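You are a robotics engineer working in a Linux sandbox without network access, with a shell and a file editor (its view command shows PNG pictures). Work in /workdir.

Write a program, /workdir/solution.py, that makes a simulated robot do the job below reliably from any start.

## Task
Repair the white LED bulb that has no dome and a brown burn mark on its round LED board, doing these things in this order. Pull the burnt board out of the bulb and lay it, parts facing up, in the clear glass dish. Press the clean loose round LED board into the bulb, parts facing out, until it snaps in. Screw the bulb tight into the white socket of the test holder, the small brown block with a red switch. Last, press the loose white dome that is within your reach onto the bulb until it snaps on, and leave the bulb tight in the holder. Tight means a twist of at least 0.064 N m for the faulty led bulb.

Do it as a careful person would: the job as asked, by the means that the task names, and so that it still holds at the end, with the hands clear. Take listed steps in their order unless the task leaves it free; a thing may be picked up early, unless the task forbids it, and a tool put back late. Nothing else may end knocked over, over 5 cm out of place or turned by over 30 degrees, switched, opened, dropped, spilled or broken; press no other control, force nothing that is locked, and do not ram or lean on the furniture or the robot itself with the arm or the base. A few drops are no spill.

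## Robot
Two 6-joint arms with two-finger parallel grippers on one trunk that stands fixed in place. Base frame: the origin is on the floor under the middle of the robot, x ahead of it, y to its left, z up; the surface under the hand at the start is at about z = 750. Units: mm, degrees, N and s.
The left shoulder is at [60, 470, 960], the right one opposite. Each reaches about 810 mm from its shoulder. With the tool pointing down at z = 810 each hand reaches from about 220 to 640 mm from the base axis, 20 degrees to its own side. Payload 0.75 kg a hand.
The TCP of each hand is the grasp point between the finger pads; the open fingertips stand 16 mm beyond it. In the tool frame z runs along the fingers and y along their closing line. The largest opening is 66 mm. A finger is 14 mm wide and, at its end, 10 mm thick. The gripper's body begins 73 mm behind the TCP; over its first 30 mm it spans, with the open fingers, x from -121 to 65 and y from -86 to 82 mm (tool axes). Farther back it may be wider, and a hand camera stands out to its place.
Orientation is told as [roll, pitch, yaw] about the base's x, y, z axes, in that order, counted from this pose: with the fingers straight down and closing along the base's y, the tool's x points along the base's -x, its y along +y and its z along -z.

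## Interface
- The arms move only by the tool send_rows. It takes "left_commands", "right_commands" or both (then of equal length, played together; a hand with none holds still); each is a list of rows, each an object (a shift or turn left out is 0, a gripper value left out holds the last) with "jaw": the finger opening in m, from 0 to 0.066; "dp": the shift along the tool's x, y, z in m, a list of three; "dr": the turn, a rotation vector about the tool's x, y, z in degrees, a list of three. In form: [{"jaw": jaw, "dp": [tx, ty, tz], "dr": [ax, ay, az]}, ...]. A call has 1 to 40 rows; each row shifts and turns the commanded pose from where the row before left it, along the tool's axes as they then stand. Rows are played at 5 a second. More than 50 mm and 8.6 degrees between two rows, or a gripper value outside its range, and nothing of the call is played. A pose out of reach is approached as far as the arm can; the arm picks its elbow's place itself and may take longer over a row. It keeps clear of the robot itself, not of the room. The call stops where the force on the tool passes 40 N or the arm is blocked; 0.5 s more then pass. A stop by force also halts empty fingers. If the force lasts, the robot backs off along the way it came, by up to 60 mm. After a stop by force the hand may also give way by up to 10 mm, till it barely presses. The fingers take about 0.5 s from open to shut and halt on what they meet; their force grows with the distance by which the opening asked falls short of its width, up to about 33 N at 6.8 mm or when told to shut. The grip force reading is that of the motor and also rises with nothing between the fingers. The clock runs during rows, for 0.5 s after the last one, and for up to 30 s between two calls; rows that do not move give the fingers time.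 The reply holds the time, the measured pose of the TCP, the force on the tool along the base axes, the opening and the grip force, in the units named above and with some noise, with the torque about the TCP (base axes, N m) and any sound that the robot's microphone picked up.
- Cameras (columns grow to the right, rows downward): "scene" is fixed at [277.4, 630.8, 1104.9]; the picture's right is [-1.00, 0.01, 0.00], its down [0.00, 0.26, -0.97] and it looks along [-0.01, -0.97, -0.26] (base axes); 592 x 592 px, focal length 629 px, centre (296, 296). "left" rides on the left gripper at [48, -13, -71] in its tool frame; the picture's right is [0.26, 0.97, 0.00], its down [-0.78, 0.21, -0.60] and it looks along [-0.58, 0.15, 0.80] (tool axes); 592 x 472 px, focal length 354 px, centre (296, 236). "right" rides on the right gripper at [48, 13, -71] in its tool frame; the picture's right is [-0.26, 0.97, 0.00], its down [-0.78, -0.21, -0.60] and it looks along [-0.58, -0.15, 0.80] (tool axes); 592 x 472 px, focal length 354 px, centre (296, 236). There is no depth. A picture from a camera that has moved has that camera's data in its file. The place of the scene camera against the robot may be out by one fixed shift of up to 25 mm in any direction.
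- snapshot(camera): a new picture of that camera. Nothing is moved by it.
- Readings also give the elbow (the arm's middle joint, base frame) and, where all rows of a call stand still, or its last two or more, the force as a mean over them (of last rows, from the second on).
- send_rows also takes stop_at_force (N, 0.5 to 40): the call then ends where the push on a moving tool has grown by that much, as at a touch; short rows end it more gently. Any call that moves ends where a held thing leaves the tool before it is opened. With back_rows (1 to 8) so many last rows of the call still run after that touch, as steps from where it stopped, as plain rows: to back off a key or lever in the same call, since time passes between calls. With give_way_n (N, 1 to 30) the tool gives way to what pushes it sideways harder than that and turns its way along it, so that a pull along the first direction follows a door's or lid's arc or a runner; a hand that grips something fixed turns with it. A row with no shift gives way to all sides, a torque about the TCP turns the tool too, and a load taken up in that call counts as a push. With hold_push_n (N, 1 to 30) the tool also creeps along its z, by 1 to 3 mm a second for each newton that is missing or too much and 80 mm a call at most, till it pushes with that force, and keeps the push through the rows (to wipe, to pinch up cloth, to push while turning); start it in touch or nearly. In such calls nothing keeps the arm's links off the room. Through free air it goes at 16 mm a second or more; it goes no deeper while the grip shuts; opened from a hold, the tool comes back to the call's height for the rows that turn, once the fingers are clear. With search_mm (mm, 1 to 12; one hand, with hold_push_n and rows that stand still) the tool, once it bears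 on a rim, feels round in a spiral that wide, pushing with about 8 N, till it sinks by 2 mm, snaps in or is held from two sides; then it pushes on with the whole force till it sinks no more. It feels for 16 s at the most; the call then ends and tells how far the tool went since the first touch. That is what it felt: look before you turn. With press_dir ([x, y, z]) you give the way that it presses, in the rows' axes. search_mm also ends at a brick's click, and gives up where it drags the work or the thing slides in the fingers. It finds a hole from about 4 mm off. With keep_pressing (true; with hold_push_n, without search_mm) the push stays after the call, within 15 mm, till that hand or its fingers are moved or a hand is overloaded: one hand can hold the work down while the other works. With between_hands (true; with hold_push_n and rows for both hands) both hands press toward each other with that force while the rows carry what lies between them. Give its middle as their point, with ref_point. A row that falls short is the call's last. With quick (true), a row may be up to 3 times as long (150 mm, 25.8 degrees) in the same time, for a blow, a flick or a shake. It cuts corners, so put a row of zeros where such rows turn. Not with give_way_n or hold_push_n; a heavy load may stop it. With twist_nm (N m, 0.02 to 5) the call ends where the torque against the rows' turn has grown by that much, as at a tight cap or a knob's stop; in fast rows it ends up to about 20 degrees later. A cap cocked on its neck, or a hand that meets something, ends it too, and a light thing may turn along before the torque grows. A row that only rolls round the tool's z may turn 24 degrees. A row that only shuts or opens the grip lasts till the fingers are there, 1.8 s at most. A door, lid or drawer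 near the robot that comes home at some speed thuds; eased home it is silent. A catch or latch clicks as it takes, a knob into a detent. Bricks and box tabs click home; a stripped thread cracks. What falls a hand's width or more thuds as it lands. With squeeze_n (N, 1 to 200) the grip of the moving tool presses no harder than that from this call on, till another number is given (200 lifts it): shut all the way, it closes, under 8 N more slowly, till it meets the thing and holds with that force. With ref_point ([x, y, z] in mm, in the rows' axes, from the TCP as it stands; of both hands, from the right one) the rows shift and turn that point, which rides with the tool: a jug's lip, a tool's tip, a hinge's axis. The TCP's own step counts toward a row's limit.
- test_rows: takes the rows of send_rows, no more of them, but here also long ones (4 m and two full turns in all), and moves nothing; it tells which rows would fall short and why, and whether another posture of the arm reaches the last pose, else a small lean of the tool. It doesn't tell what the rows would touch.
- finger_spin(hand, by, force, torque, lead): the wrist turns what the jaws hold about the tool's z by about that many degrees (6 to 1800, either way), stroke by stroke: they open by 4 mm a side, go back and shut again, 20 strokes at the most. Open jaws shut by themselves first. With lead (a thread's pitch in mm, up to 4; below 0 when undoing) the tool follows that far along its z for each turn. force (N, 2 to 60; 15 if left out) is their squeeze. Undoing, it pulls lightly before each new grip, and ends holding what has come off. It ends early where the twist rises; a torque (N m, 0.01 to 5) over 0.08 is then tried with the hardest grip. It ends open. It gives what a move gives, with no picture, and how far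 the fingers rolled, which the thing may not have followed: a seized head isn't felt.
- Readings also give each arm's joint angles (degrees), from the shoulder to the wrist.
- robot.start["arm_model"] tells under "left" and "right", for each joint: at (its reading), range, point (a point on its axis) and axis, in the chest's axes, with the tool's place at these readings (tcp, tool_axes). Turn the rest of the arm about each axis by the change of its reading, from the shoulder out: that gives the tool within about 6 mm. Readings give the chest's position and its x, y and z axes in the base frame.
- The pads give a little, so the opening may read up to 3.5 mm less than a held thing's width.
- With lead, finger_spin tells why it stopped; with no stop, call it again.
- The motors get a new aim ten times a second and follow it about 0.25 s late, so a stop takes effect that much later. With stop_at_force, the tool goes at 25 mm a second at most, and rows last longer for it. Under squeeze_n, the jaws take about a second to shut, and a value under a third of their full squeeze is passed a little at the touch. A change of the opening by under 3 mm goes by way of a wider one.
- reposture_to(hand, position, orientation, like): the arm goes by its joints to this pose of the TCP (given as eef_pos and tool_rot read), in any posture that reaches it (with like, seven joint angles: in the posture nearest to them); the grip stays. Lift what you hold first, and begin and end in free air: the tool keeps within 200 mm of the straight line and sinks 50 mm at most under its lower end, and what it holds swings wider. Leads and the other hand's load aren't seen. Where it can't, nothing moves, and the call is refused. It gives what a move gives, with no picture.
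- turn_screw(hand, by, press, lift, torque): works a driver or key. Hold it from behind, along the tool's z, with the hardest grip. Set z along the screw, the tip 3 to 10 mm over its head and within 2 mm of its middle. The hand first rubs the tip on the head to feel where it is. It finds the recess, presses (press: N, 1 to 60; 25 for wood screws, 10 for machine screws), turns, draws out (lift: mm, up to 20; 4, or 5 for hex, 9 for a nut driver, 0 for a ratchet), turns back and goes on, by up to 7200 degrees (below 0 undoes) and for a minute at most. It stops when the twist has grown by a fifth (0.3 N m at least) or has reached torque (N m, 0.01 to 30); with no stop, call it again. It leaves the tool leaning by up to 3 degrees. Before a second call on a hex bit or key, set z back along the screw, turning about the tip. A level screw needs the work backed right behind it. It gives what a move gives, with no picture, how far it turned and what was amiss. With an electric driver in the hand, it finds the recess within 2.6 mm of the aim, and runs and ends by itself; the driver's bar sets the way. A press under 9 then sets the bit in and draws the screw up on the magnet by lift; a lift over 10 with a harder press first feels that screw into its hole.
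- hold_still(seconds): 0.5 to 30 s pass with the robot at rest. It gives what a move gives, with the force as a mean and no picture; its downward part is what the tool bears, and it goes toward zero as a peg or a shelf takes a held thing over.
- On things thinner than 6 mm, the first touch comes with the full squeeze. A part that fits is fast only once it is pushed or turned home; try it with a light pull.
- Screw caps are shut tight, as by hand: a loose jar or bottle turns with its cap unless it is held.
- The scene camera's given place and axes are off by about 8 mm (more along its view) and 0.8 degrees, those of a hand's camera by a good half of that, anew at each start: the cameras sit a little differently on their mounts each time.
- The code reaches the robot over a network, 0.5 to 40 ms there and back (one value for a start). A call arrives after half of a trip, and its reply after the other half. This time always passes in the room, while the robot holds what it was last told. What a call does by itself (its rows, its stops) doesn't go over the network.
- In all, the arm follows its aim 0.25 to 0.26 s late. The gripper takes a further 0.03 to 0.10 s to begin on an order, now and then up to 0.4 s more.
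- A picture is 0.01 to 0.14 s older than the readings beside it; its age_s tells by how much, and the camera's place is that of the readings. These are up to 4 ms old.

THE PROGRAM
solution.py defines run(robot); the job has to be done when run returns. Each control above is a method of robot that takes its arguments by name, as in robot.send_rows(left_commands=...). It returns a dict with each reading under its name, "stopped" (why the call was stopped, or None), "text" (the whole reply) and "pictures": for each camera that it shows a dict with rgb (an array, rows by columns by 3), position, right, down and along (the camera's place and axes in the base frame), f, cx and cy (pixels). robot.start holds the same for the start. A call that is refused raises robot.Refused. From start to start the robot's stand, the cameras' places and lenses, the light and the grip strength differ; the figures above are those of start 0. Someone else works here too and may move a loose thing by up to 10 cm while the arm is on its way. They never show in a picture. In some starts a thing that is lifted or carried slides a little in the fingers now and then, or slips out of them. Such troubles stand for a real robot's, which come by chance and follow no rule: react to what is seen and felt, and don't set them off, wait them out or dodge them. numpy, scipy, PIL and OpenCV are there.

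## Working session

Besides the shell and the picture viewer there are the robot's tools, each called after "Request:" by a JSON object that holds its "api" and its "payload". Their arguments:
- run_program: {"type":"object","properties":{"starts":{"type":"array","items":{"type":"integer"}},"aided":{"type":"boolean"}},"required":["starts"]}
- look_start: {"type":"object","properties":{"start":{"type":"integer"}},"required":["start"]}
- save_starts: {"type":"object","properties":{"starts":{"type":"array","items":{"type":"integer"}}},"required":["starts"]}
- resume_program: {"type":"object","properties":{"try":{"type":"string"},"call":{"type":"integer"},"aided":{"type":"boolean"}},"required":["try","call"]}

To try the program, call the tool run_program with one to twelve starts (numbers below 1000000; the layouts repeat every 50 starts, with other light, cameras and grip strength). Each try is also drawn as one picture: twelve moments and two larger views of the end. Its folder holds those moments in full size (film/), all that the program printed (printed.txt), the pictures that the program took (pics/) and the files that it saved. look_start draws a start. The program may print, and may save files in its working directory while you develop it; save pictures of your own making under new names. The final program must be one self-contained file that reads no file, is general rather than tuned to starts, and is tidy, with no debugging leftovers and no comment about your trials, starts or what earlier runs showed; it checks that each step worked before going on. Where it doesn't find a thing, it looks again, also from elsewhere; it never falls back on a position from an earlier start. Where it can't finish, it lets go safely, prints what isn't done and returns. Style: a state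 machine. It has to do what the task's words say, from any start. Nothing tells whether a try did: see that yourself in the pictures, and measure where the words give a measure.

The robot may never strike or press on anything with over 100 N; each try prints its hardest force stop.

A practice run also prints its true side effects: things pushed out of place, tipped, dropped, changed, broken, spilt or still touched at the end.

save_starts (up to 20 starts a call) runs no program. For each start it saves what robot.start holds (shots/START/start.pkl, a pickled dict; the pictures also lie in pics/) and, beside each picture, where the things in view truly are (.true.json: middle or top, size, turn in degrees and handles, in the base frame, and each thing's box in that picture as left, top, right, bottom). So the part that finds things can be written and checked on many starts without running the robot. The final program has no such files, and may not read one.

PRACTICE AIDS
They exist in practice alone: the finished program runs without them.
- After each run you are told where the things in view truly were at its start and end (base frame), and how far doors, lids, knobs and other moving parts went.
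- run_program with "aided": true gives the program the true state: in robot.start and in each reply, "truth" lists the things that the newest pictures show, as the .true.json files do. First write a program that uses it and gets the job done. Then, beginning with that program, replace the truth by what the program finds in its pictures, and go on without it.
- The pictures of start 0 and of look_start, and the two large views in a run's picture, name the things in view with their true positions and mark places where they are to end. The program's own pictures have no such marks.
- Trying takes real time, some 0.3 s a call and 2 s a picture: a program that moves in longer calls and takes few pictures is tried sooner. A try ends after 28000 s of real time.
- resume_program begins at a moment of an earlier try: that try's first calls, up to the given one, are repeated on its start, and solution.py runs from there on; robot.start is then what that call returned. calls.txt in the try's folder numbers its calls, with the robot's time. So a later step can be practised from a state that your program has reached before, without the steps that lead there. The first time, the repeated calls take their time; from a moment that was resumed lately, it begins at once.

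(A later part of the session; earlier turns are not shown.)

```bash
cd /workdir && cat src/a_geometry.py src/b_arm.py
```

```text
from dataclasses import dataclass, field
from enum import Enum
from itertools import product

import cv2
import numpy as np
from scipy import ndimage
from scipy.spatial.transform import Rotation

# ---------------------------------------------------------------------------
# Geometry (mm; radians unless a name or a call says degrees)
# ---------------------------------------------------------------------------
EX, EY, UP = np.eye(3)
TOOL_DOWN = np.diag([-1.0, 1.0, -1.0])
rad, deg, norm = np.radians, np.degrees, np.linalg.norm


class Trouble(Exception):
    """A step did not work; the state machine decides how to go on."""


class Stopped(Trouble):
    """The robot ended a move early."""


def turn(vector):
    return cv2.Rodrigues(np.asarray(vector, float))[0]


def turn_vector(matrix):
    return Rotation.from_matrix(matrix).as_rotvec()


def skew(v):
    return np.cross(np.eye(3), np.asarray(v)[..., None, :])


def unit(v):
    return v / norm(v, axis=-1, keepdims=True)


def wrap(angle):
    return (angle + np.pi) % (2 * np.pi) - np.pi


def heading(angle):
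    return np.stack([np.cos(angle), np.sin(angle), np.zeros_like(angle)], -1)


def circle(count):
    return heading(np.arange(count) * 2 * np.pi / count)


def bearing(v):
    return np.arctan2(v[1], v[0])


def tool_axes(camera_side, lean=0.0):
    """Fingers down, the hand's camera toward a bearing, the wrist leaning to that side (degrees)."""
    return turn(UP * rad(camera_side + 180)) @ turn(-EY * rad(lean)) @ TOOL_DOWN


@dataclass
class Pose:
    p: np.ndarray
    R: np.ndarray = field(default_factory=lambda: np.eye(3))

    def __matmul__(self, other):
        return Pose(self.p + self.R @ other.p, self.R @ other.R)

    def inverse(self):
        return Pose(-self.R.T @ self.p, self.R.T)

    def place(self, points):
        return np.asarray(points, float) @ self.R.T + self.p

    def shifted(self, shift):
        return Pose(self.p + shift, self.R)

    def spun(self, degrees):
        """Turned about its own z."""
        return Pose(self.p, self.R @ turn(UP * rad(degrees)))

    def toward(self, other, part):
        swing = turn_vector(other.R @ self.R.T)
        return Pose(self.p + part * (other.p - self.p), turn(part * swing) @ self.R)

    def gap(self, other):
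        """Distance in mm and angle in degrees to another pose."""
        return norm(other.p - self.p), deg(norm(turn_vector(other.R @ self.R.T)))

    @property
    def tilt(self):
        return deg(np.arccos(np.clip(self.R[2, 2], -1, 1)))

    @property
    def yaw(self):
        return deg(bearing(self.R[:, 0]))


# ---------------------------------------------------------------------------
# Arms
# ---------------------------------------------------------------------------
JAW_OPEN = 66.0
FINGERTIP = np.array([3.45, 0.0, 16.0])
JOINT_LOW = rad([-170, -85, 8, -170, -100, -170])
JOINT_HIGH = rad([170, 79, 160, 170, 123, 170])
# A joint sags and sticks within a band round its aim; the second rows are added at full reach.
SAG = rad([[0, -0.2, -0.4, 0, 0, 0], [0, -1.45, 0, 0, 0, 0]])
STICKING = rad([[0.11, 0.45, 0.33, 0.18, 0.22, 0.18], [0, 0.7, 0, 0, 0, 0]])
LEAST_STEP = rad([0.03, 0.05, 0.08, 0.08, 0.08, 0.2])
POSE_NOISE, JOINT_NOISE = np.r_[[0.08] * 3, rad([0.04] * 3)], rad(0.035)
ROW_MM, ROW_DEG, ROWS_PER_CALL = 48.0, 8.2, 40


class Chain:
    """Kinematics of one arm: waist, shoulder, elbow and a roll-pitch-roll wrist."""

    def __init__(self, start, hand):
        model = start["arm_model"][hand]
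        points = np.array(model["point"])
        self.shoulder = points[1] + start["chest position"]
        self.upper = norm(points[3] - points[1])
        self.fore = norm(points[5] - points[3])
        self.hand = norm(model["tcp"] - points[5])
        self.mirror = np.sign(model["axis"][0][2])
        self.signs = np.where([1, 0, 0, 1, 0, 1], self.mirror, 1)
        crank = np.arctan2(norm((points[3] - points[1])[:2]), (points[3] - points[1])[2]) - rad(model["at"][1])
        self.zero = np.array([0, crank, -crank, 0, 0, 0])

    def frames(self, q):
        """The tool's pose, and a point and the direction of each joint's axis."""
        waist = turn(UP * q[0])
        elbow = self.shoulder + self.upper * waist @ [np.sin(q[1]), 0, np.cos(q[1])]
        fore = waist @ turn(EY * (q[1] + q[2]))
        wrist = elbow + self.fore * fore[:, 2]
        rolled = fore @ turn(UP * q[3])
        tool = rolled @ turn(EY * q[4]) @ turn(UP * q[5])
        points = np.array([self.shoulder, self.shoulder, elbow, wrist, wrist, wrist])
        axes = np.array([UP, waist[:, 1], waist[:, 1], fore[:, 2], rolled[:, 1], tool[:, 2]])
        return Pose(wrist + self.hand * tool[:, 2], tool), points, axes

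    def forward(self, q):
        return self.frames(q)[0]

    def outreach(self, q):
        """How far the wrist stands out from the shoulder, as a share of the most."""
        return (self.upper * np.sin(q[1]) + self.fore * np.sin(q[1] + q[2])) / (self.upper + self.fore)

    def jacobian(self, q, point):
        _, points, axes = self.frames(q)
        return np.vstack([np.cross(axes, point - points).T, axes.T])

    def inverse(self, pose, near):
        """Joint angles for a pose, with the wrist posture that is nearest to `near`."""
        reach = pose.p - self.hand * pose.R[:, 2] - self.shoulder
        cosine = (reach @ reach - self.upper ** 2 - self.fore ** 2) / (2 * self.upper * self.fore)
        elbow = np.arccos(np.clip(cosine, -1, 1))
        shoulder = np.arctan2(norm(reach[:2]), reach[2]) - np.arctan2(
            self.fore * np.sin(elbow), self.upper + self.fore * np.cos(elbow))
        waist = bearing(reach)
        rest = (turn(UP * waist) @ turn(EY * (shoulder + elbow))).T @ pose.R
        roll, pitch = bearing(rest[:, 2]), np.arccos(np.clip(rest[2, 2], -1, 1))
        if abs(wrap(roll - near[3])) > np.pi / 2:
            roll, pitch = wrap(roll + np.pi), -pitch
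        spin = bearing((turn(UP * roll) @ turn(EY * pitch)).T @ rest[:, 0])
        return np.array([waist, shoulder, elbow, roll, pitch, spin])


def damped_step(slope, miss, usual):
    """The least-squares step, held back where it would be larger than usual."""
    slope = slope * usual
    return usual * np.linalg.solve(slope.T @ slope + np.eye(slope.shape[1]), slope.T @ miss)


def within_limits(q):
    return bool(np.all(q >= JOINT_LOW) and np.all(q <= JOINT_HIGH))


@dataclass
class View:
    """A picture with the pose of its camera (x right, y down, z along)."""
    rgb: np.ndarray
    f: float
    centre: np.ndarray
    camera: Pose
    arm: "Arm" = None
    joints: np.ndarray = None
    width: float = JAW_OPEN
    cover: np.ndarray = None
    light: np.ndarray = None

    def project(self, points):
        local = (np.asarray(points, float) - self.camera.p) @ self.camera.R
        return self.centre - 0.5 + self.f * local[..., :2] / np.maximum(local[..., 2:], 1.0)

    def rays(self, pixels):
        flat = (np.asarray(pixels, float) + 0.5 - self.centre) / self.f
        return unit(np.concatenate([flat, np.ones_like(flat[..., :1])], -1) @ self.camera.R.T)


def make_view(picture):
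    axes = np.array([picture["right"], picture["down"], picture["along"]]).T
    camera = Pose(np.array(picture["position"], float), Rotation.from_matrix(axes).as_matrix())
    return View(np.asarray(picture["rgb"]), picture["f"], np.array([picture["cx"], picture["cy"]]), camera)


class Rig:
    """The robot, its latest readings and all that it has heard."""

    def __init__(self, robot):
        self.robot = robot
        self.readings = robot.start
        self.sounds = []

    def call(self, control, **arguments):
        try:
            self.readings = getattr(self.robot, control)(**arguments)
        except self.robot.Refused as refusal:
            raise Trouble(f"{control} was refused: {refusal}") from None
        self.sounds += [line for line in self.readings["text"].splitlines() if line.startswith("heard")]
        return self.readings

    def heard(self, sound, since):
        return any(sound in line for line in self.sounds[since:])


class Arm:
    """One arm in calibrated coordinates: true joint angles are the readings plus `offsets`."""

    def __init__(self, rig, hand):
        self.rig, self.hand = rig, hand
        self.chain = Chain(rig.robot.start, hand)
        self.offsets = np.zeros(6)
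        self.bias = np.zeros(6)
        self.jaw = JAW_OPEN
        self.command = self.read_pose()
        camera = self.command.inverse() @ make_view(rig.robot.start["pictures"][hand]).camera
        self.mount = camera

    def reading(self, name):
        return self.rig.readings[f"{self.hand}_{name}"]

    def read_pose(self):
        axes = Rotation.from_euler("xyz", self.reading("tool_rot"), degrees=True).as_matrix()
        return Pose(np.array(self.reading("eef_pos"), float), axes @ TOOL_DOWN)

    def read_joints(self):
        """The joint angles that agree best with the readings of the joints and of the pose."""
        told = rad(np.delete(self.reading("joint angles"), 2)) * self.chain.signs + self.chain.zero
        pose, modelled = self.read_pose(), self.chain.forward(told)
        miss = np.r_[pose.p - modelled.p, turn_vector(pose.R @ modelled.R.T)] / POSE_NOISE
        return told + damped_step(self.chain.jacobian(told, pose.p) / POSE_NOISE[:, None], miss, JOINT_NOISE)

    @property
    def joints(self):
        return self.read_joints() + self.offsets

    @property
    def pose(self):
        return self.chain.forward(self.joints)

    @property
    def width(self):
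        return float(self.reading("width"))

    @property
    def twist(self):
        """The torque about the fingers' axis in N m, against a clockwise turn."""
        return float(np.dot(self.reading("moment"), self.read_pose().R[:, 2]))

    def solve(self, pose):
        """Joint angles for a true pose, or None out of reach. A level hand has its wrist bent upward."""
        q = self.chain.inverse(pose, np.zeros(6))
        if pose.tilt < 130 and q[4] > 0:
            q = self.chain.inverse(pose, q + np.pi)
        return q if within_limits(q - self.offsets) else None

    def viewpoint(self, target, axes, distance, slope):
        """The tool's pose that shows a point at (right, down) slopes from the camera's axis."""
        sight = axes @ self.mount.R @ unit(np.r_[slope, 1.0])
        return Pose(target - distance * sight - axes @ self.mount.p, axes)

    def look(self):
        view = make_view(self.rig.robot.snapshot(camera=self.hand)["pictures"][self.hand])
        view.arm, view.joints, view.width = self, self.read_joints(), self.width
        view.camera = self.pose @ self.mount
        return view

    def friction(self, q):
        """Each joint's sag and the half width of the band in which it sticks."""
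        load = [1, self.chain.outreach(q)]
        return load @ SAG, load @ STICKING

    def aim(self, q, before):
        """The readings to ask for so as to get to true joint angles against sag and friction."""
        sag, band = self.friction(q)
        lead = band * np.clip((q - before) / LEAST_STEP, -1, 1)
        return np.clip(q - self.offsets + sag + self.bias + lead, JOINT_LOW - rad(3), JOINT_HIGH + rad(2))

    def learn(self, before, wanted):
        """A joint that slid lies at the edge of its band, any other within it."""
        sag, band = self.friction(self.joints)
        lag = wrap(self.chain.inverse(self.command, self.read_joints()) - self.read_joints()) - sag
        way = np.sign(wanted - before) * (np.abs(wanted - before) > LEAST_STEP)
        slid = (self.joints - before) * way > band / 6 + rad(0.03)
        self.bias = np.where(slid, lag - band * way, np.clip(self.bias, lag - band, lag + band))

    def send(self, poses, **options):
        """Play commanded poses, one row each."""
        for first in range(0, len(poses), ROWS_PER_CALL):
            rows = []
            for pose in poses[first:first + ROWS_PER_CALL]:
                step = self.command.inverse() @ pose
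                rows.append({"jaw": self.jaw / 1000, "dp": (step.p / 1000).round(7).tolist(),
                             "dr": deg(turn_vector(step.R)).round(5).tolist()})
                self.command = pose
            self.call("send_rows", **{f"{self.hand}_commands": rows}, **options)

    def call(self, control, **arguments):
        stopped = self.rig.call(control, **arguments)["stopped"]
        if stopped:
            self.command = self.read_pose()
            raise Stopped(f"the {self.hand} hand was {stopped}")

    def follow(self, path):
        """Play a path of true joint angles."""
        poses, last = [], self.joints
        for q in path:
            before, pose = (poses or [self.command])[-1], self.chain.forward(self.aim(q, last))
            distance, angle = before.gap(pose)
            count = int(np.ceil(max(distance / ROW_MM, angle / ROW_DEG, 0.1)))
            poses += [before.toward(pose, (k + 1) / count) for k in range(count)]
            last = q
        self.send(poses)

    def straight_path(self, goals, step):
        """Joint angles along straight lines through true poses, at most `step` mm apart."""
        path = [self.joints]
        for start, goal in zip([self.pose] + goals, goals):
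            distance, angle = start.gap(goal)
            count = int(np.ceil(max(distance / step, angle / 6.0, 0.1)))
            for k in range(count):
                path.append(self.chain.inverse(start.toward(goal, (k + 1) / count), path[-1]))
        return path[1:]

    def move(self, goal, step=10.0, free=True):
        """Go straight to a true pose by `step` mm a row."""
        path = self.straight_path([goal], step)
        if not within_limits(path[-1] - self.offsets):
            raise Trouble(f"the {self.hand} hand cannot reach its goal")
        before = ([self.joints] + path)[-2]
        self.follow(path)
        if free:
            self.learn(before, path[-1])

    def swing(self, q):
        """Go by the joints to true joint angles, through free air."""
        start = self.joints
        count = int(np.ceil(max(np.abs(q - start).max() / rad(90), 0.1)))
        for k in range(count):
            before, wanted = self.joints, start + (q - start) * (k + 1) / count
            aim = self.aim(wanted, before)
            pose = self.chain.forward(aim)
            angles = Rotation.from_matrix(pose.R @ TOOL_DOWN).as_euler("xyz", degrees=True)
            like = np.insert(deg(aim - self.chain.zero) * self.chain.signs, 2, 0.0)
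            self.call("reposture_to", hand=self.hand, position=pose.p.tolist(),
                      orientation=angles.tolist(), like=like.tolist())
            self.command = pose
        self.learn(before, q)

    def nudge(self, shift, axes):
        """A small shift. The shoulder sticks the hardest, so it is left out where the other joints will do."""
        slope = self.chain.jacobian(self.joints, self.pose.p)
        by_shoulder = np.outer(slope[:3, 1], np.linalg.pinv(slope)[1, :3])
        if np.trace(by_shoulder) < 0.5:
            self.send([self.command.shifted(damped_step(np.eye(3) - by_shoulder, shift, 4.0))])
        else:
            self.move(Pose(self.pose.p + shift, axes))

    def relax(self):
        """Aim at the present posture, so that the joints do not creep."""
        self.follow([self.joints])

    def descend(self, goal, across=1.2, height=1.5):
        """Bring the fingertips to their goal by small shifts, from close by or from above it."""
        for _ in range(30):
            miss = goal.place(FINGERTIP) - self.pose.place(FINGERTIP)
            if norm(miss[:2]) < across and abs(miss[2]) < height:
                return
            self.nudge(np.clip(0.7 * miss, -4, 4), goal.R)
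        if norm(miss) > 3 + 2 * height:
            raise Trouble(f"the {self.hand} hand does not get to its goal")

    def settle(self, goal, across=1.2, height=1.5):
        """End a move through free air exactly."""
        self.relax()
        self.descend(goal, across, height)

    def roll(self, degrees, step, **options):
        """Turn clockwise about the fingers' axis."""
        count = int(np.ceil(abs(degrees) / step))
        self.send([self.command @ Pose(np.zeros(3), turn(UP * rad(degrees) * (k + 1) / count))
                   for k in range(count)], **options)

    def rest(self):
        self.send([self.command])

    def grip(self, width, squeeze=200):
        self.jaw = width
        self.send([self.command] * 2, squeeze_n=squeeze)
```

```bash
cd /workdir && cat src/c_calibration.py src/d_vision.py
```

```text
# ---------------------------------------------------------------------------
# Self-calibration: joint offsets and camera mounts from overlapping pictures
# ---------------------------------------------------------------------------
BENCH_GUESS = 750.0
PARAMETER_SPREAD = np.r_[rad([1.0, 1.0, 1.0, 4.0, 4.0, 4.0]), [3.5] * 3, rad([0.4] * 3)]
READING_SPREAD = np.r_[[0.3] * 3, rad([0.05] * 3)]
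FINGER_HULL = np.array([[x * w, y, z] for x in (-1, 1) for w, z, ys in
                        ((5, 16, (0, 3)), (31, -48, (4, 26)), (31, -58, (4, 26))) for y in ys], float)


def finger_mask(view, grow):
    """Pixels that the hand's fingers and their load may cover, widened by `grow` pixels."""
    mask = np.zeros(view.rgb.shape[:2], np.uint8)
    inside = View(view.rgb, view.f, view.centre, view.arm.mount)
    hulls = [(FINGER_HULL + EY * view.width / 2) * [1, side, 1] for side in (-1, 1)]
    for hull in hulls + ([] if view.cover is None else [view.cover]):
        cv2.fillConvexPoly(mask, cv2.convexHull(inside.project(hull).round().astype(np.int32)), 1)
    return cv2.dilate(mask, cv2.getStructuringElement(cv2.MORPH_ELLIPSE, (2 * grow + 1,) * 2)) > 0


def find_features(view):
    grey = cv2.cvtColor(view.rgb, cv2.COLOR_RGB2GRAY).astype(np.float32)
    stretched = (255 * np.clip(np.log((grey + 8) / 20) / np.log(263 / 20), 0, 1)).astype(np.uint8)
    sift = cv2.SIFT_create(1500, contrastThreshold=0.012, enable_precise_upscale=True)
    keys, descriptors = sift.detectAndCompute(stretched, (~finger_mask(view, 16)).astype(np.uint8))
    if descriptors is None:
        return np.zeros((0, 3)), np.zeros((0, 128), np.float32)
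    spots = np.array([(*key.pt, key.size) for key in keys])
    return spots, np.sqrt(descriptors / descriptors.sum(1, keepdims=True))


def match_pair(view_a, features_a, view_b, features_b):
    """Index pairs of features that look alike and agree with one camera motion."""
    (spots_a, look_a), (spots_b, look_b) = features_a, features_b
    if min(len(spots_a), len(spots_b)) < 15:
        return []
    distance = np.sqrt(np.maximum(2 - 2 * look_a @ look_b.T, 0))
    rows, best = np.arange(len(distance)), distance.argmin(1)
    two = np.partition(distance, 1, axis=1)
    a = rows[(two[:, 0] < 0.8 * two[:, 1]) & (distance.argmin(0)[best] == rows)]
    b = best[a]
    across = np.cross(view_a.rays(spots_a[a, :2]), view_b.rays(spots_b[b, :2]))
    apart = np.abs(unit(across) @ (view_a.camera.p - view_b.camera.p))
    keep = (apart < 70) & (norm(spots_a[a, :2] - spots_b[b, :2], axis=1) > 2)
    a, b = a[keep], b[keep]
    if len(a) < 14:
        return []
    flat_a, flat_b = ((s[:, :2] + 0.5 - v.centre) / v.f for s, v in ((spots_a[a], view_a), (spots_b[b], view_b)))
    _, agree = cv2.findEssentialMat(flat_a, flat_b, np.eye(3), cv2.USAC_FAST, 0.999, 1.0 / view_a.f, 300)
    if agree is None or agree.sum() < 12:
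        return []
    return list(zip(a[agree.ravel() > 0], b[agree.ravel() > 0]))


def find_tracks(views):
    """Sightings as rows of (view, point, column, row, size)."""
    features = [find_features(view) for view in views]
    parent = {}

    def root(node):
        while parent.setdefault(node, node) != node:
            parent[node] = node = parent[parent[node]]
        return node

    for i, view in enumerate(views):
        for j in range(i):
            for a, b in match_pair(view, features[i], views[j], features[j]):
                parent[root((i, a))] = root((j, b))
    groups = {}
    for node in list(parent):
        groups.setdefault(root(node), []).append(node)
    tracks = [g for g in groups.values() if len({i for i, _ in g}) == len(g)]
    return np.array([(i, n, *features[i][0][k]) for n, g in enumerate(tracks) for i, k in g]).reshape(-1, 5)


def sum_by(index, values, count):
    total = np.zeros((count,) + values.shape[1:])
    np.add.at(total, index, values)
    return total


class Calibration:
    """Bundle adjustment of the cameras' poses, tied to the arms' models and to a level bench."""

    def __init__(self, arms, views):
        self.arms, self.views = arms, views
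        self.given_mounts = [arm.mount for arm in arms]
        self.parameters = np.zeros((len(arms), 12))
        self.bench = BENCH_GUESS
        seen = find_tracks(views)
        if len(seen) < 200:
            raise Trouble("the pictures have too little in common to calibrate the arms")
        self.view_of, self.point_of = seen[:, 0].astype(int), seen[:, 1].astype(int)
        self.pixels, self.trust = seen[:, 2:4], 1 / (0.3 ** 2 * (1 + (seen[:, 4] / 6) ** 2))
        self.points = self.triangulate()
        self.errors = None
        for step in range(36):
            self.improve(max(0.6, 30 * 0.8 ** step), max(1.0, 30 * 0.85 ** step))

    def triangulate(self):
        rays = np.zeros((len(self.pixels), 3))
        for i, view in enumerate(self.views):
            rays[self.view_of == i] = view.rays(self.pixels[self.view_of == i])
        origins = np.array([view.camera.p for view in self.views])[self.view_of]
        weights = np.eye(3) - rays[:, :, None] * rays[:, None] + 0.003 * np.outer(UP, UP)
        anchors = origins + rays * (self.bench - origins[:, 2:]) / np.minimum(rays[:, 2:], -0.2)
        count = self.point_of.max() + 1
        return np.linalg.solve(sum_by(self.point_of, weights, count),
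                               sum_by(self.point_of, weights @ anchors[..., None], count))[..., 0]

    def model_terms(self, normal, gradient):
        """Add the ties between each camera pose and its arm's model, and the models' priors."""
        first = 6 * len(self.views)
        for i, view in enumerate(self.views):
            arm = view.arm
            q = view.joints + arm.offsets
            tool = arm.chain.forward(q)
            expected = tool @ arm.mount
            miss = np.r_[view.camera.p - expected.p, turn_vector(view.camera.R @ expected.R.T)] / READING_SPREAD
            slope = np.zeros((6, len(gradient)))
            slope[:, 6 * i:6 * i + 6] = np.eye(6)
            column = first + 12 * self.arms.index(arm)
            slope[:, column:column + 6] = -arm.chain.jacobian(q, expected.p)
            slope[:, column + 6:column + 12] = -np.kron(np.eye(2), tool.R)
            slope /= READING_SPREAD[:, None]
            normal += slope.T @ slope
            gradient += slope.T @ miss
        priors = np.r_[np.tile(PARAMETER_SPREAD, len(self.arms)), 5.0] ** -2
        normal[first:, first:] += np.diag(priors)
        gradient[first:] += priors * np.r_[self.parameters.ravel(), self.bench - BENCH_GUESS]

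    def improve(self, pixel_scale, level_scale):
        """One robust Gauss-Newton step, with the points eliminated."""
        views, points = len(self.views), len(self.points)
        axes = np.array([view.camera.R for view in self.views])[self.view_of]
        f = np.array([view.f for view in self.views])[self.view_of, None]
        centres = np.array([view.centre for view in self.views])[self.view_of] - 0.5
        offset = self.points[self.point_of] - np.array([view.camera.p for view in self.views])[self.view_of]
        local = np.einsum("nji,nj->ni", axes, offset)
        depth = np.maximum(local[:, 2:], 20.0)
        miss = centres + f * local[:, :2] / depth - self.pixels
        self.errors = norm(miss, axis=1)
        weight = (self.trust * (local[:, 2] > 20) / (1 + (self.errors / pixel_scale) ** 2))[:, None, None]
        lens = np.concatenate([np.broadcast_to(np.eye(2), (len(f), 2, 2)), -(local[:, :2] / depth)[..., None]], 2)
        by_point = (f / depth)[..., None] * lens @ axes.transpose(0, 2, 1)
        by_view = np.concatenate([-by_point, by_point @ skew(offset)], 2)
        point_t, view_t = weight * by_point.transpose(0, 2, 1), weight * by_view.transpose(0, 2, 1)

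        size = 6 * views + self.parameters.size + 1
        normal, gradient = np.zeros((size, size)), np.zeros(size)
        for i, block in enumerate(sum_by(self.view_of, view_t @ by_view, views)):
            normal[6 * i:6 * i + 6, 6 * i:6 * i + 6] = block
        gradient[:6 * views] = sum_by(self.view_of, view_t @ miss[..., None], views).ravel()
        point_normal = sum_by(self.point_of, point_t @ by_point, points) + 1e-4 * np.eye(3)
        point_gradient = sum_by(self.point_of, point_t @ miss[..., None], points)[..., 0]
        link = np.zeros((size, points, 3))
        link[:6 * views].reshape(views, 6, points, 3)[self.view_of, :, self.point_of] = view_t @ by_point

        height = self.points[:, 2] - self.bench
        level = 0.1 / (1 + (height / (2 * level_scale)) ** 2) ** 2 / level_scale ** 2
        point_normal[:, 2, 2] += level
        point_gradient[:, 2] += level * height
        link[-1, :, 2] = -level
        normal[-1, -1] += level.sum()
        gradient[-1] -= level @ height
        self.model_terms(normal, gradient)

        spread = np.linalg.inv(point_normal)
        reduced = np.einsum("anj,njk->ank", link, spread, optimize=True).reshape(size, -1)
        link = link.reshape(size, -1)
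        change = -np.linalg.solve(normal - reduced @ link.T, gradient - reduced @ point_gradient.ravel())
        pull = point_gradient + (change @ link).reshape(points, 3)
        self.points -= np.clip(np.einsum("nij,nj->ni", spread, pull), -100, 100)
        for view, step in zip(self.views, change[:6 * views].reshape(views, 6)):
            view.camera = Pose(view.camera.p + step[:3], turn(step[3:]) @ view.camera.R)
        self.parameters += change[6 * views:-1].reshape(-1, 12)
        self.bench += change[-1]
        for arm, given, values in zip(self.arms, self.given_mounts, self.parameters):
            arm.offsets = values[:6].copy()
            arm.mount = Pose(given.p + values[6:9], turn(values[9:]) @ given.R)


# ---------------------------------------------------------------------------
# The parts. A board's frame lies on its upper face with the notch toward -x;
# the bulb's and the socket's lie in their rims, the dome's in its opening.
# ---------------------------------------------------------------------------
BOARD_RADIUS, BOARD_THICKNESS = 26.4, 2.0
NOTCH_END, NOTCH_HALF_WIDTH = -19.3, 2.8
CAPACITOR, CAPACITOR_RADIUS, CAPACITOR_HEIGHT = np.array([-12.0, -2.6, 0.0]), 4.0, 11.3
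INDUCTOR, BURN_SPOT = np.array([-8.9, -12.3, 0.0]), np.array([-7.0, 17.0, 0.0])
BULB_RADIUS, BULB_MOUTH, BULB_HEIGHT, BOARD_DEPTH = 29.2, 27.7, 73.0, 1.2
SOCKET_RADIUS, SOCKET_BORE, SOCKET_HEIGHT = 19.5, 14.0, 50.0
DISH_RADIUS, DISH_HEIGHT = 45.0, 24.0
DOME_RADIUS, DOME_HEIGHT = 29.7, 37.0
DOME_PROFILE = [(0, 28.2), (2.5, 29.3), (7, 29.7), (12, 29.0), (16, 27.9), (20, 26.1), (24, 23.9),
                (28, 21.3), (31, 17.8), (34, 13.0), (36.5, 7.0)]


def level_edges(points, darkward):
    """An outline is rows of: a point, the way to its dark side, the way along the edge."""
    return np.hstack([points, darkward, np.cross(UP, darkward)])


def ring(radius, z=0.0, count=90, dark_outside=True):
    return level_edges(radius * circle(count) + z * UP, circle(count) * (1 if dark_outside else -1))


def board_edges(z=0.0):
    rim = ring(BOARD_RADIUS, z)
    rim = rim[(rim[:, 0] > 0) | (np.abs(rim[:, 1]) > NOTCH_HALF_WIDTH + 1)]
    sides = [[x, side * NOTCH_HALF_WIDTH, z, 0, -side, 0]
             for side in (-1, 1) for x in np.linspace(NOTCH_END - 1, 1.5 - BOARD_RADIUS, 6)]
    notch = np.array(sides + [[NOTCH_END, y, z, -1, 0, 0] for y in (-1.5, 0, 1.5)])
    return np.vstack([rim, level_edges(notch[:, :3], notch[:, 3:])])


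def dome_edges(view, pose):
    """The dome's silhouette as one camera sees it."""
    shell = np.vstack([radius * circle(120) + z * UP for z, radius in DOME_PROFILE])
    eye = pose.inverse().place(view.camera.p)
    ahead = unit(UP * DOME_HEIGHT / 3 - eye)
    side = unit(np.cross(ahead, EX if abs(ahead[0]) < 0.8 else EY))
    outward = circle(90)[:, :2] @ [side, np.cross(ahead, side)]
    flat = (shell - eye) / ((shell - eye) @ ahead)[:, None]
    return np.hstack([shell[(flat @ outward.T).argmax(0)], outward, np.cross(ahead, outward)])


@dataclass(frozen=True, eq=False)
class Part:
    name: str
    level: float        # height of its frame when it stands on the bench
    rings: list         # (radius, z) of its round edges; the radius is negative where the inside is dark
    edges: object       # its outline, or a function of the view that gives it
    balls: np.ndarray   # (x, y, z, radius) of balls that enclose it
    face: float = None  # z of its LED board, if it shows one
    burnt: bool = None


def ball_ring(count, radius, z, size):
    return np.c_[radius * circle(count) + z * UP, np.full(count, size)]


RIM_EDGES = np.vstack([ring(BULB_RADIUS), ring(BULB_MOUTH, dark_outside=False)])
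BULB_BALLS = np.array([[0, 0, -59, 14], [0, 0, -38, 20], [0, 0, -12, 31.5]])
BOARD_BALLS = np.vstack([ball_ring(6, 18, 0, 10), [0, 0, 0, 13]])
BULB = Part("bulb", BULB_HEIGHT, [(BULB_RADIUS, 0)], np.vstack([RIM_EDGES, board_edges(-BOARD_DEPTH)]),
            BULB_BALLS, -BOARD_DEPTH)
BURNT_BOARD, CLEAN_BOARD = (Part(name, BOARD_THICKNESS, [(BOARD_RADIUS, 0)], board_edges(), BOARD_BALLS, 0.0, burnt)
                            for name, burnt in (("burnt board", True), ("clean board", False)))
DISH = Part("glass dish", 0.0, [], None, ball_ring(12, 36, 14, 12))
DOME = Part("dome", 0.0, [(30.5, 8)], dome_edges, np.vstack([ball_ring(6, 19, 10, 12), [0, 0, 15, 23]]))
SOCKET = Part("socket", SOCKET_HEIGHT, [(-SOCKET_BORE, 0), (SOCKET_RADIUS, 0), (28, -19)],
              np.vstack([ring(SOCKET_BORE, dark_outside=False), ring(SOCKET_RADIUS, count=45)]),
              np.array([[0, 0, -20, 29]]))


# ---------------------------------------------------------------------------
# Fitting outlines to pictures
# ---------------------------------------------------------------------------
EDGE_NOISE, BLOOM = 1.5, 0.5  # pixels; bright things look a little larger than they are


def lightness(view):
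    """The picture on a scale with even noise; not a number where the hand hides it."""
    if view.light is None:
        light = cv2.GaussianBlur(np.sqrt(view.rgb.astype(np.float32).mean(2) + 4), (0, 0), 0.6)
        view.light = np.where(finger_mask(view, 4), np.nan, light)
    return view.light


def sample(image, pixels):
    return ndimage.map_coordinates(image, [pixels[..., 1], pixels[..., 0]], order=1, cval=np.nan)


def find_edges(view, edges, pose, reach):
    """Near each outline point, the step from light to dark: (pixel, normal, strength)."""
    pixels = view.project(pose.place(edges[:, :3]))
    across = view.project(pose.place(edges[:, :3] + 0.1 * edges[:, 3:6])) - pixels
    along = view.project(pose.place(edges[:, :3] + 0.1 * edges[:, 6:])) - pixels
    normals = unit(along[:, ::-1] * [1, -1])
    normals *= np.sign((normals * across).sum(1))[:, None]
    span = max(1.5, reach * view.f / norm(pose.p - view.camera.p))
    steps = np.arange(-span - 1, span + 1.01, 0.5)
    profiles = sample(lightness(view), pixels[:, None] + steps[:, None] * normals[:, None])
    drop = profiles[:, :-2] - profiles[:, 2:]
    whole = np.isfinite(drop).all(1)
    drop = np.nan_to_num(drop)
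    best = np.clip((drop * (1 - 0.4 * (steps[1:-1] / span) ** 2)).argmax(1), 1, drop.shape[1] - 2)
    before, peak, after = (drop[np.arange(len(drop)), best + k] for k in (-1, 0, 1))
    fine = np.clip((after - before) / np.maximum(2 * (2 * peak - before - after), 1e-6), -1, 1)
    found = pixels + (steps[best + 1] + 0.5 * fine)[:, None] * normals
    return found, normals, np.where(whole, np.clip(peak - 0.3, 0, 1), np.nan)


def fit_outline(views, edges, guess, spread, reaches=(3.0, 2.0, 1.0, 0.7)):
    """The pose that lays an outline on the pictures' edges, and the share of it that they bear out.

    `spread` tells how far the guess may be out: x, y, z in mm, then turns about them in degrees.
    """
    spread = np.r_[spread[:3], rad(spread[3:]), [BLOOM] * len(views)]
    change = np.zeros(len(spread))

    def moved(values):
        return Pose(guess.p + values[:3], turn(values[3:6]) @ guess.R)

    for reach in reaches:
        seen = []
        for view in views:
            rows = edges(view, moved(change)) if callable(edges) else edges
            found, normals, strength = find_edges(view, rows, moved(change), reach)
            use = np.isfinite(strength)
            seen.append((view, rows[use, :3], found[use], normals[use], strength[use]))
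        strength = np.concatenate([entry[4] for entry in seen])
        if len(strength) < 15:
            return guess, 0.0

        def misses(values):
            pose = moved(values)
            return np.concatenate([((view.project(pose.place(points)) - found) * normals).sum(1) + bloom
                                   for (view, points, found, normals, _), bloom in zip(seen, values[6:])])

        for _ in range(5):
            miss = misses(change)
            slope = np.stack([misses(change + 1e-4 * e) - miss for e in np.eye(len(change))], 1) / 1e-4
            weight = strength / (1 + (miss / (0.7 * reach)) ** 2) ** 2 / EDGE_NOISE ** 2
            normal = slope.T @ (weight[:, None] * slope) + np.diag(spread ** -2)
            change -= np.linalg.solve(normal, slope.T @ (weight * miss) + change / spread ** 2)
    return moved(change), float(np.mean((strength > 0.2) & (np.abs(misses(change)) < 1.2)))


# ---------------------------------------------------------------------------
# Finding the parts
# ---------------------------------------------------------------------------
CELL = 2.0
SEARCH_CORNER, SEARCH_CELLS = np.array([150.0, -450.0, 0.0]), (290, 440)
DARK_SPOTS = np.array([CAPACITOR + 2 * UP, CAPACITOR + 5 * UP, INDUCTOR + 2 * UP,
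                       [-4, 8.5, 1], [-2.3, -7.5, 1], [-22.5, 0, 0], BURN_SPOT])
PLAIN_SPOTS = np.vstack([radius * circle(24) for radius in (14, 18, 22)])
BENCH_LIGHTNESS = 13.0  # at the most
STANDING = np.array([3, 3, 0.5, 0.01, 0.01, 2])


def top_view(view, z):
    """The picture's lightness laid out over the search area, on the level plane at height z."""
    lens = np.array([[view.f, 0, view.centre[0] - 0.5], [0, view.f, view.centre[1] - 0.5], [0, 0, 1]])
    plane = lens @ view.camera.R.T @ np.c_[CELL * EX, CELL * EY, SEARCH_CORNER + z * UP - view.camera.p]
    top = cv2.warpPerspective(cv2.GaussianBlur(lightness(view), (0, 0), 0.8), plane, SEARCH_CELLS,
                              flags=cv2.INTER_LINEAR | cv2.WARP_INVERSE_MAP, borderValue=np.nan)
    rows, columns = np.ogrid[:top.shape[0], :top.shape[1]]
    top[plane[2, 0] * columns + plane[2, 1] * rows + plane[2, 2] < 20] = np.nan
    return top


def peaks(score, z, count):
    """The best places in a map of the search area, as (place, score)."""
    rows, columns = np.mgrid[:score.shape[0], :score.shape[1]]
    for _ in range(count):
        row, column = np.unravel_index(score.argmax(), score.shape)
        near = np.hypot(rows - row, columns - column) < 7
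        peak = near * np.maximum(score - 0.85 * score.max(), 0) + 1e-12 * near
        middle = np.array([np.average(columns, weights=peak), np.average(rows, weights=peak), 0])
        yield SEARCH_CORNER + CELL * middle + z * UP, score.max()
        score[near] = -1


def ring_evidence(view, radius, z):
    """Over the search area: how well a level ring's edge shows at each place, and how much of it is in view."""
    slopes = np.array(np.gradient(top_view(view, z)))
    steepness = np.hypot(*slopes)
    slopes /= steepness + 0.1
    reach = int(abs(radius) / CELL) + 3
    offsets = CELL * np.mgrid[-reach:reach + 1, -reach:reach + 1]
    distance = np.maximum(np.hypot(*offsets), 1)
    band = np.exp(-0.5 * ((distance - abs(radius)) / 1.3) ** 2)

    def gather(image, weights):
        return cv2.matchTemplate(np.pad(np.nan_to_num(image).astype(np.float32), reach),
                                 (weights * band / band.sum()).astype(np.float32), cv2.TM_CCORR)

    inward = -np.sign(radius) * sum(gather(slope, offset / distance) for slope, offset in zip(slopes, offsets))
    return inward, gather(np.isfinite(steepness), 1.0)


def candidates(part, views, z, count=4):
    """The likeliest places of a part whose frame lies at height z, as (place, score)."""
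    total, weight = 0.0, 0.2
    for view in views:
        shown, seen = np.mean([ring_evidence(view, radius, z + height) for radius, height in part.rings], 0)
        total, weight = total + shown * seen ** 2, weight + seen ** 3
    return peaks(total / weight, z, count)


def dish_evidence(view, z):
    """The clear dish shows as an even disc that is, all round, a little lighter than the dark bench."""
    top = cv2.GaussianBlur(top_view(view, z + DISH_HEIGHT), (3, 3), 0.9)
    votes, seen = 0.0, 3.0
    for way in circle(32)[:, 1::-1]:
        wall, inner, outer, bench = (ndimage.shift(top, np.round(-way * (DISH_RADIUS + out) / CELL), order=0, cval=np.nan)
                                     for out in (-11, -5, 5, 11))
        step = inner / outer - 1
        uneven = (np.abs(wall / inner - 1) > 0.15) | (np.abs(bench / outer - 1) > 0.4 * step)
        votes += np.where((step > 0.07) & (step < 0.6) & (outer < BENCH_LIGHTNESS) & ~uneven, 1, -2) * np.isfinite(step)
        seen += np.isfinite(step)
    return votes / seen


def find_dish(views, z, near=None):
    """The dish's pose; less of it needs to show where it is expected."""
    score = np.max([dish_evidence(view, z) for view in views], 0)
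    if near is not None:
        column, row = (near - SEARCH_CORNER)[:2] / CELL
        rows, columns = np.ogrid[:score.shape[0], :score.shape[1]]
        score += 0.23 * (np.hypot(rows - row, columns - column) < 6)
    place, best = next(peaks(score, z, 1))
    return Pose(place) if best > 0.78 else None


def nearest_views(views, place, count=3):
    """The closest of the pictures that show most of what lies around a place."""
    def shows(view):
        ahead = (place - view.camera.p) @ view.camera.R[:, 2] > 40
        return ahead and np.isfinite(sample(lightness(view), view.project(place + 25 * circle(16)))).mean() > 0.65

    return sorted(filter(shows, views), key=lambda view: norm(view.camera.p - place))[:count]


def board_turn(view, face):
    """By how many degrees a board's dark parts are turned from a pose, and how plainly they show."""
    light = lightness(view) ** 2
    plain = sample(light, view.project(face.place(PLAIN_SPOTS)))
    if np.isfinite(plain).mean() < 0.3:
        return 0.0, 0.0
    turns = np.arange(-180, 180, 3)
    spots = sample(light, view.project([face.spun(angle).place(DARK_SPOTS) for angle in turns]))
    dark = np.nan_to_num(1 - np.minimum(spots / np.nanpercentile(plain, 70), 1), nan=0.15).mean(1)
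    best = turns[ndimage.gaussian_filter1d(dark, 1.5, mode="wrap").argmax()]
    return best, dark.max() - dark[np.abs(wrap(rad(turns - best))) > rad(25)].max()


def is_burnt(view, face):
    red, _, blue = view.rgb.astype(np.float32).transpose(2, 0, 1)
    warmth = (red - blue) / (red + blue + 10)
    around, plain = (sample(warmth, view.project(face.place(spots)))
                     for spots in (BURN_SPOT + 3.5 * circle(16), PLAIN_SPOTS))
    return np.nanmean(np.r_[around, 0]) - np.nanmedian(plain) > 0.035


def recognise(part, views, guess, spread=STANDING):
    """The exact pose of a part that lies near a guess, or None if the pictures show something else."""
    views = nearest_views(views, guess.p)
    if not views:
        return None
    pose, support = fit_outline(views, part.edges, guess, spread)
    if part.face is not None:
        face = pose @ Pose(part.face * UP)
        angle, plainness = max((board_turn(view, face) for view in views), key=lambda found: found[1])
        if plainness < 0.1:
            return None
        pose, support = fit_outline(views, part.edges, pose.spun(angle), spread, (2.0, 1.0, 0.7))
        if part.burnt not in (None, any(is_burnt(view, pose) for view in views)):
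            return None
    return pose if support > 0.6 else None


def detect(part, views, z, spread=STANDING):
    """The pose of an upright part whose frame lies at height z, or None."""
    if part is DISH:
        return find_dish(views, z)
    for place, score in candidates(part, views, z):
        pose = recognise(part, views, Pose(place), spread) if score > 0.2 else None
        if pose:
            return pose
    return None


def track(part, view, expected):
    """The pose of a held part, which may have slid or swung between the fingers, and its support."""
    spread = np.array([2, 2, 2, 4, 4, 4])
    best = fit_outline([view], part.edges, expected, np.array([1.5, 1.5, 1.5, 0.7, 0.7, 2]), (2.0, 1.0, 0.7))
    if best[1] < 0.7:
        tool = view.camera @ view.arm.mount.inverse()
        for swing, x, z in product((0, -8, 8, -16, 16), (0, -4, 4), (0, -4, 4, 8)):
            moved = tool @ Pose(FINGERTIP + [x, 0, z], turn(EY * rad(swing))) @ Pose(-FINGERTIP)
            found = fit_outline([view], part.edges, moved @ tool.inverse() @ expected, spread)
            if found[1] > best[1] + 0.1:
                best = found
    return best
```

```bash
cd /workdir && cat src/e_space.py; cat dev/rec.py; cat dev/off.py
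```

```text
# ---------------------------------------------------------------------------
# What is where, and how the hands keep clear of it
# ---------------------------------------------------------------------------
BODY_BALLS = np.array([[0, y, -90, 24] for y in (-66, -33, 0, 33, 66)]
                      + [[x, y, z, 27] for x, z in ((-98, -108), (-70, -118)) for y in (-10, 10)]
                      + [[-13, 0, -118, 33], [0, 0, -160, 36], [0, 0, -200, 42]], float)
FINGER_BALLS = np.array([[3, 3, 10, 6], [3, 4, 0, 9], [2, 6, -14, 13], [0, 9, -30, 18],
                         [-13, 13, -54, 19], [12, 13, -54, 19]], float)
CAMERA_BALL = np.array([5, 0, -13, 16.0])
STAND_FRONT, STAND_TOP = 190.0, 840.0
CLUTTER_FROM, CLUTTER_HEIGHT, SHELVES_FROM = -45.0, 32.0, 100.0  # counted from the socket
ROOMY, TRAVEL_GAP = 22.0, 14.0


def placed(balls, pose):
    return np.c_[pose.place(balls[:, :3]), balls[:, 3]]


def gap_between(balls, others):
    return (norm(balls[:, None, :3] - others[:, :3], axis=2) - balls[:, 3:] - others[:, 3]).min()


def gap_to_block(balls, outside, top):
    """Clearance to a block that the balls' middles lie `outside` of, sideways."""
    above = balls[:, 2] - top
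    apart = np.hypot(np.maximum(outside, 0), np.maximum(above, 0)) + np.minimum(np.maximum(outside, above), 0)
    return (apart - balls[:, 3]).min()


def strain(q):
    """How ill a posture suits fine work, on the scale of mm of clearance."""
    angles, spare = deg(q), deg(np.minimum(q - JOINT_LOW, JOINT_HIGH - q))
    return 0.7 * max(0, 40 - angles[2]) + 0.7 * max(0, 20 - abs(angles[4])) + np.maximum(10 - spare, 0).sum()


class Space:
    def __init__(self, arms):
        self.arms = arms
        self.bench = BENCH_GUESS
        self.places = {}  # part -> where it was last seen
        self.loads = {}   # arm -> (part, its pose in the tool's frame)

    def holds(self, arm, part):
        return self.loads.get(arm, (None,))[0] is part

    def hand(self, arm, pose, width):
        """Balls round the hand's body, and round its fingers and load."""
        body = np.vstack([BODY_BALLS, CAMERA_BALL + np.r_[arm.mount.p, 0]])
        front = [(FINGER_BALLS + [0, width / 2, 0, 0]) * [1, side, 1, 1] for side in (-1, 1)]
        if arm in self.loads:
            part, in_hand = self.loads[arm]
            front.append(placed(part.balls, in_hand))
        return placed(body, pose), placed(np.vstack(front), pose)

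    def clearance(self, arm, pose, width, touching=(), other_at=None):
        """The least gap round a hand; its fingers and load may meet the parts that it is `touching`."""
        body, front = self.hand(arm, pose, width)
        whole = np.vstack([body, front])
        other = next(each for each in self.arms if each is not arm)
        other_body, other_front = self.hand(other, other_at or other.pose, other.width)
        shared = any(self.holds(other, part) for part in touching)
        gaps = [(body[:, 2] - body[:, 3]).min() - self.bench + 8,
                gap_to_block(whole, whole[:, 0] - STAND_FRONT, STAND_TOP),
                gap_between(whole, other_body), gap_between(body if shared else whole, other_front)]
        if not touching:
            gaps.append((front[:, 2] - front[:, 3]).min() - self.bench)
        if SOCKET in self.places:
            before_socket = self.places[SOCKET].p[0] - whole[:, 0]
            over_clutter = whole if SOCKET not in touching else body
            gaps += [gap_to_block(whole, before_socket + SHELVES_FROM, np.inf),
                     gap_to_block(over_clutter, before_socket[:len(over_clutter)] + CLUTTER_FROM,
                                  self.bench + CLUTTER_HEIGHT)]
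        gaps += [gap_between(body if part in touching else whole, placed(part.balls, place))
                 for part, place in self.places.items()]
        return min(gaps)

    def choose(self, arm, options, width, touching=(), other_at=None):
        """The best of several (cost, poses): all in reach, with room round them and an easy posture."""
        best, best_merit = None, -np.inf
        for cost, poses in sorted(options, key=lambda option: option[0]):
            postures = [arm.solve(pose) for pose in poses]
            if any(q is None for q in postures):
                continue
            cost += max(strain(q) for q in postures)
            if ROOMY - cost > best_merit:
                gap = min(self.clearance(arm, pose, width, touching, other_at) for pose in poses)
                merit = min(gap, ROOMY) - max(0, 10 - gap) - cost
                if gap > 0 and merit > best_merit:
                    best, best_merit = poses, merit
        if best is None:
            raise Trouble(f"the {arm.hand} hand has no free way to its goal")
        return best

    def lack(self, arm, path):
        """How much room a path of joint angles lacks; near its ends it needs no more than they have."""
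        poses = [arm.chain.forward(q) for q in [arm.joints] + path]
        gaps = np.array([self.clearance(arm, pose, arm.width) for pose in poses])
        along = np.cumsum([0] + [sum(a.gap(b)) for a, b in zip(poses, poses[1:])])
        wanted = np.minimum(gaps[0] + 0.15 * along, gaps[-1] + 0.15 * (along[-1] - along)) - 2
        return (np.minimum(wanted, TRAVEL_GAP) - gaps).max()

    def travel(self, arm, goal):
        """Take a hand through free air to a pose by its joints, raising the arm on the way as far as needed."""
        start, end = arm.joints, arm.solve(goal)
        if end is None:
            raise Trouble(f"the {arm.hand} hand cannot reach its goal")
        best, best_lack = None, TRAVEL_GAP - 4
        for lifts in sorted(product((0, 5, 10, 16, 24), repeat=2), key=sum):
            stops = [q - rad([0, lift, 0, 0, 0, 0]) for q, lift in zip((start, end), lifts) if lift] + [end]
            if all(within_limits(q - arm.offsets) for q in stops):
                legs = zip([start] + stops, stops)
                lack = self.lack(arm, [q for a, b in legs for q in np.linspace(a, b, 3 + int(norm(b - a) * 8))[1:]])
                if lack < best_lack:
                    best, best_lack = stops, lack
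                if lack <= 0:
                    break
        if best is None:
            raise Trouble(f"the {arm.hand} hand has no free way to its goal")
        for q in best:
            arm.swing(q)

    def carry(self, arm, goal):
        """Take a load to a pose in straight lines, no higher than needed."""
        start = arm.pose
        for rise in (0, 15, 30, 50, 80):
            level = max(start.p[2], goal.p[2]) + rise
            path = arm.straight_path([pose.shifted(UP * (level - pose.p[2])) for pose in (start, goal)] + [goal], 18)
            smooth = np.abs(np.diff([arm.joints] + path, axis=0)).max() < rad(20)
            if smooth and all(within_limits(q - arm.offsets) for q in path) and self.lack(arm, path) <= 0:
                return arm.follow(path)
        self.travel(arm, goal)


# ---- development recorder
import pickle, os, glob, sys
np.set_printoptions(precision=1, suppress=True, linewidth=220)
class Recorder:
    def __init__(s, robot): s.r=robot; s.start=robot.start; s.Refused=robot.Refused; s.n=0; s.T={t['name']:t for t in robot.start.get('truth',[])}; s.verbose=False
    def __getattr__(s, n):
        def f(**k):
            s.n+=1
            r=getattr(s.r,n)(**k); s.T.update({t['name']:t for t in r.get('truth',[])})
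            open('replies.txt','a').write(f"#{s.n} {n} { {a:(b if not a.endswith('commands') else len(b)) for a,b in k.items()} }\n{r.get('text','')}\n")
            return r
        return f
class P_(pickle.Pickler):
    def persistent_id(s,o):
        if isinstance(o,Recorder): return 'robot'
        if isinstance(o,Part): return next(k for k,v in globals().items() if v is o)
        if isinstance(o,type) and globals().get(o.__name__) is o and o.__module__==Pose.__module__: return o.__name__
def save(robot,name,obj,quiet=False):
    with open(f'{name}.pkl','wb') as f: P_(f).dump((robot.n,robot.T,obj))
    if not quiet: print('saved',name,'at call',robot.n)
def restore(robot,run,name):
    class U_(pickle.Unpickler):
        def persistent_load(s,i): return robot if i=='robot' else globals()[i]
    robot.n,robot.T,obj=U_(open(glob.glob(f'/workdir/runs/{run}*/{name}.pkl')[0],'rb')).load()
    return obj
def tr(robot,*names):
    return ' '.join(f"{n.split()[0][:3]}{n.split()[-1]}={robot.T[n]['centre']} t{robot.T[n].get('tilt')} y{robot.T[n].get('yaw')}" for n in names)
def dump_views(views,table,T,name='views.pkl'):
    pickle.dump(dict(table=table,T=T,views=[dict(rgb=v.rgb,f=v.f,centre=v.centre,camera=(v.camera.p,v.camera.R),mount=(v.arm.mount.p,v.arm.mount.R),hand=v.arm.hand,joints=v.joints,width=v.width) for v in views]),open(name,'wb'))
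import builtins
def print(*a):
    with open('log.txt','a') as f: builtins.print(*a,file=f)
def say(*a): print(*a); builtins.print(*a)
# offline helpers
import pickle, glob, time, sys
import numpy as np
np.set_printoptions(precision=2, suppress=True, linewidth=220)
src=''.join(open(f).read() for f in sorted(glob.glob('/workdir/src/[a-z]_*.py')))
open('/tmp/lib.py','w').write(src)
sys.path.insert(0,'/tmp')
from lib import *
class Fake:
    class Refused(Exception): pass
    def __init__(s,run):
        s.d=pickle.load(open(glob.glob(f'/workdir/runs/{run}*/log.pkl')[0],'rb')); s.start=s.d['start']; s.log=s.d['log']; s.cur=None
    def snapshot(s,camera): return s.cur
def load(run):
    f=Fake(run); rig=Rig(f); A={h:Arm(rig,h) for h in('left','right')}; views=[]
    T={t['name']:t for t in f.start.get('truth',[])}
    for n,k,r in f.log:
        T.update({t['name']:t for t in r.get('truth',[])})
        if n=='snapshot':
            if k['camera']=='scene': continue
            f.cur=r; v=A[k['camera']].look(); v.truth={t['name']:t for t in r.get('truth',[])}; views.append(v)
        elif 'left_eef_pos' in r: rig.readings=r
    return f,A,views,T
class FArm:
    pass
def loadv(run):
    d=pickle.load(open(glob.glob(f'/workdir/runs/{run}*/views.pkl')[0],'rb')); V=[]
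    for x in d['views']:
        a=FArm(); a.mount=Pose(*x['mount']); a.hand=x['hand']
        v=View(x['rgb'],x['f'],x['centre'],Pose(*x['camera']),a,x['joints'],x['width']); v.name=x.get('name'); V.append(v)
    return d,V
def rect(v,c,half,res,R=np.eye(3)):
    g=np.arange(-half,half,res)+res/2
    P=c+(g[None,:,None]*R[:,0]-g[:,None,None]*R[:,1])
    m=v.project(P).astype(np.float32)
    return cv2.remap(v.rgb,m[...,0],m[...,1],cv2.INTER_CUBIC)
def sheet(ims,cols,name='v/m.png'):
    ims=list(ims)
    while len(ims)%cols: ims.append(ims[0]*0)
    cv2.imwrite('/workdir/'+name,np.vstack([np.hstack(ims[i:i+cols]) for i in range(0,len(ims),cols)])[...,::-1])
def grid(im,half,res,step=5):
    im=im.copy(); n=im.shape[0]
    for k in range(-int(half//step),int(half//step)+1):
        p=int(round(n/2+k*step/res)); col=(255,0,0) if k==0 else (0,200,0)
        if 0<=p<n: im[p,::3]=col; im[::3,p]=col
    return im
def zoom(v,c,half,size,curves=(),gamma=1):
    u=v.project(c); s=size/(2*half); o=np.round(u-half).astype(int)
    im=cv2.warpAffine(v.rgb,np.array([[s,0,(-o[0]+.5)*s-.5],[0,s,(-o[1]+.5)*s-.5]]),(size,size),flags=cv2.INTER_CUBIC)
    im=(255*(im/255.)**gamma).astype(np.uint8)
    for P in curves:
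        for p in (v.project(P)-o+.5)*s-.5: cv2.circle(im,tuple(np.round(p).astype(int)),1,(255,0,0),-1)
    return im
def looks(run):
    """views of a run by my call number"""
    d=glob.glob(f'/workdir/runs/{run}*')[0]; L=pickle.load(open(d+'/looks.pkl','rb'))
    fs=sorted(glob.glob(d+'/pics/*.png'),key=lambda f:int(f.split('/')[-1].split('_')[0])); fs=[f for f in fs if not f.split('/')[-1].startswith('000')][-len(L):]
    V={}
    for x,f in zip(L,fs):
        a=FArm(); a.mount=Pose(*x['mount']); a.hand=x['hand']
        v=View(cv2.imread(f)[...,::-1].copy(),x['f'],x['centre'],Pose(*x['camera']),a,x['joints'],x['width'],x['cover']); v.T=x['T']; v.file=f; V[x['n']]=v
    return V
def masked(v):
    im=v.rgb.copy(); m=finger_mask(v,4); im[m]=im[m]*0.6+np.array([100,0,0]); return im
```

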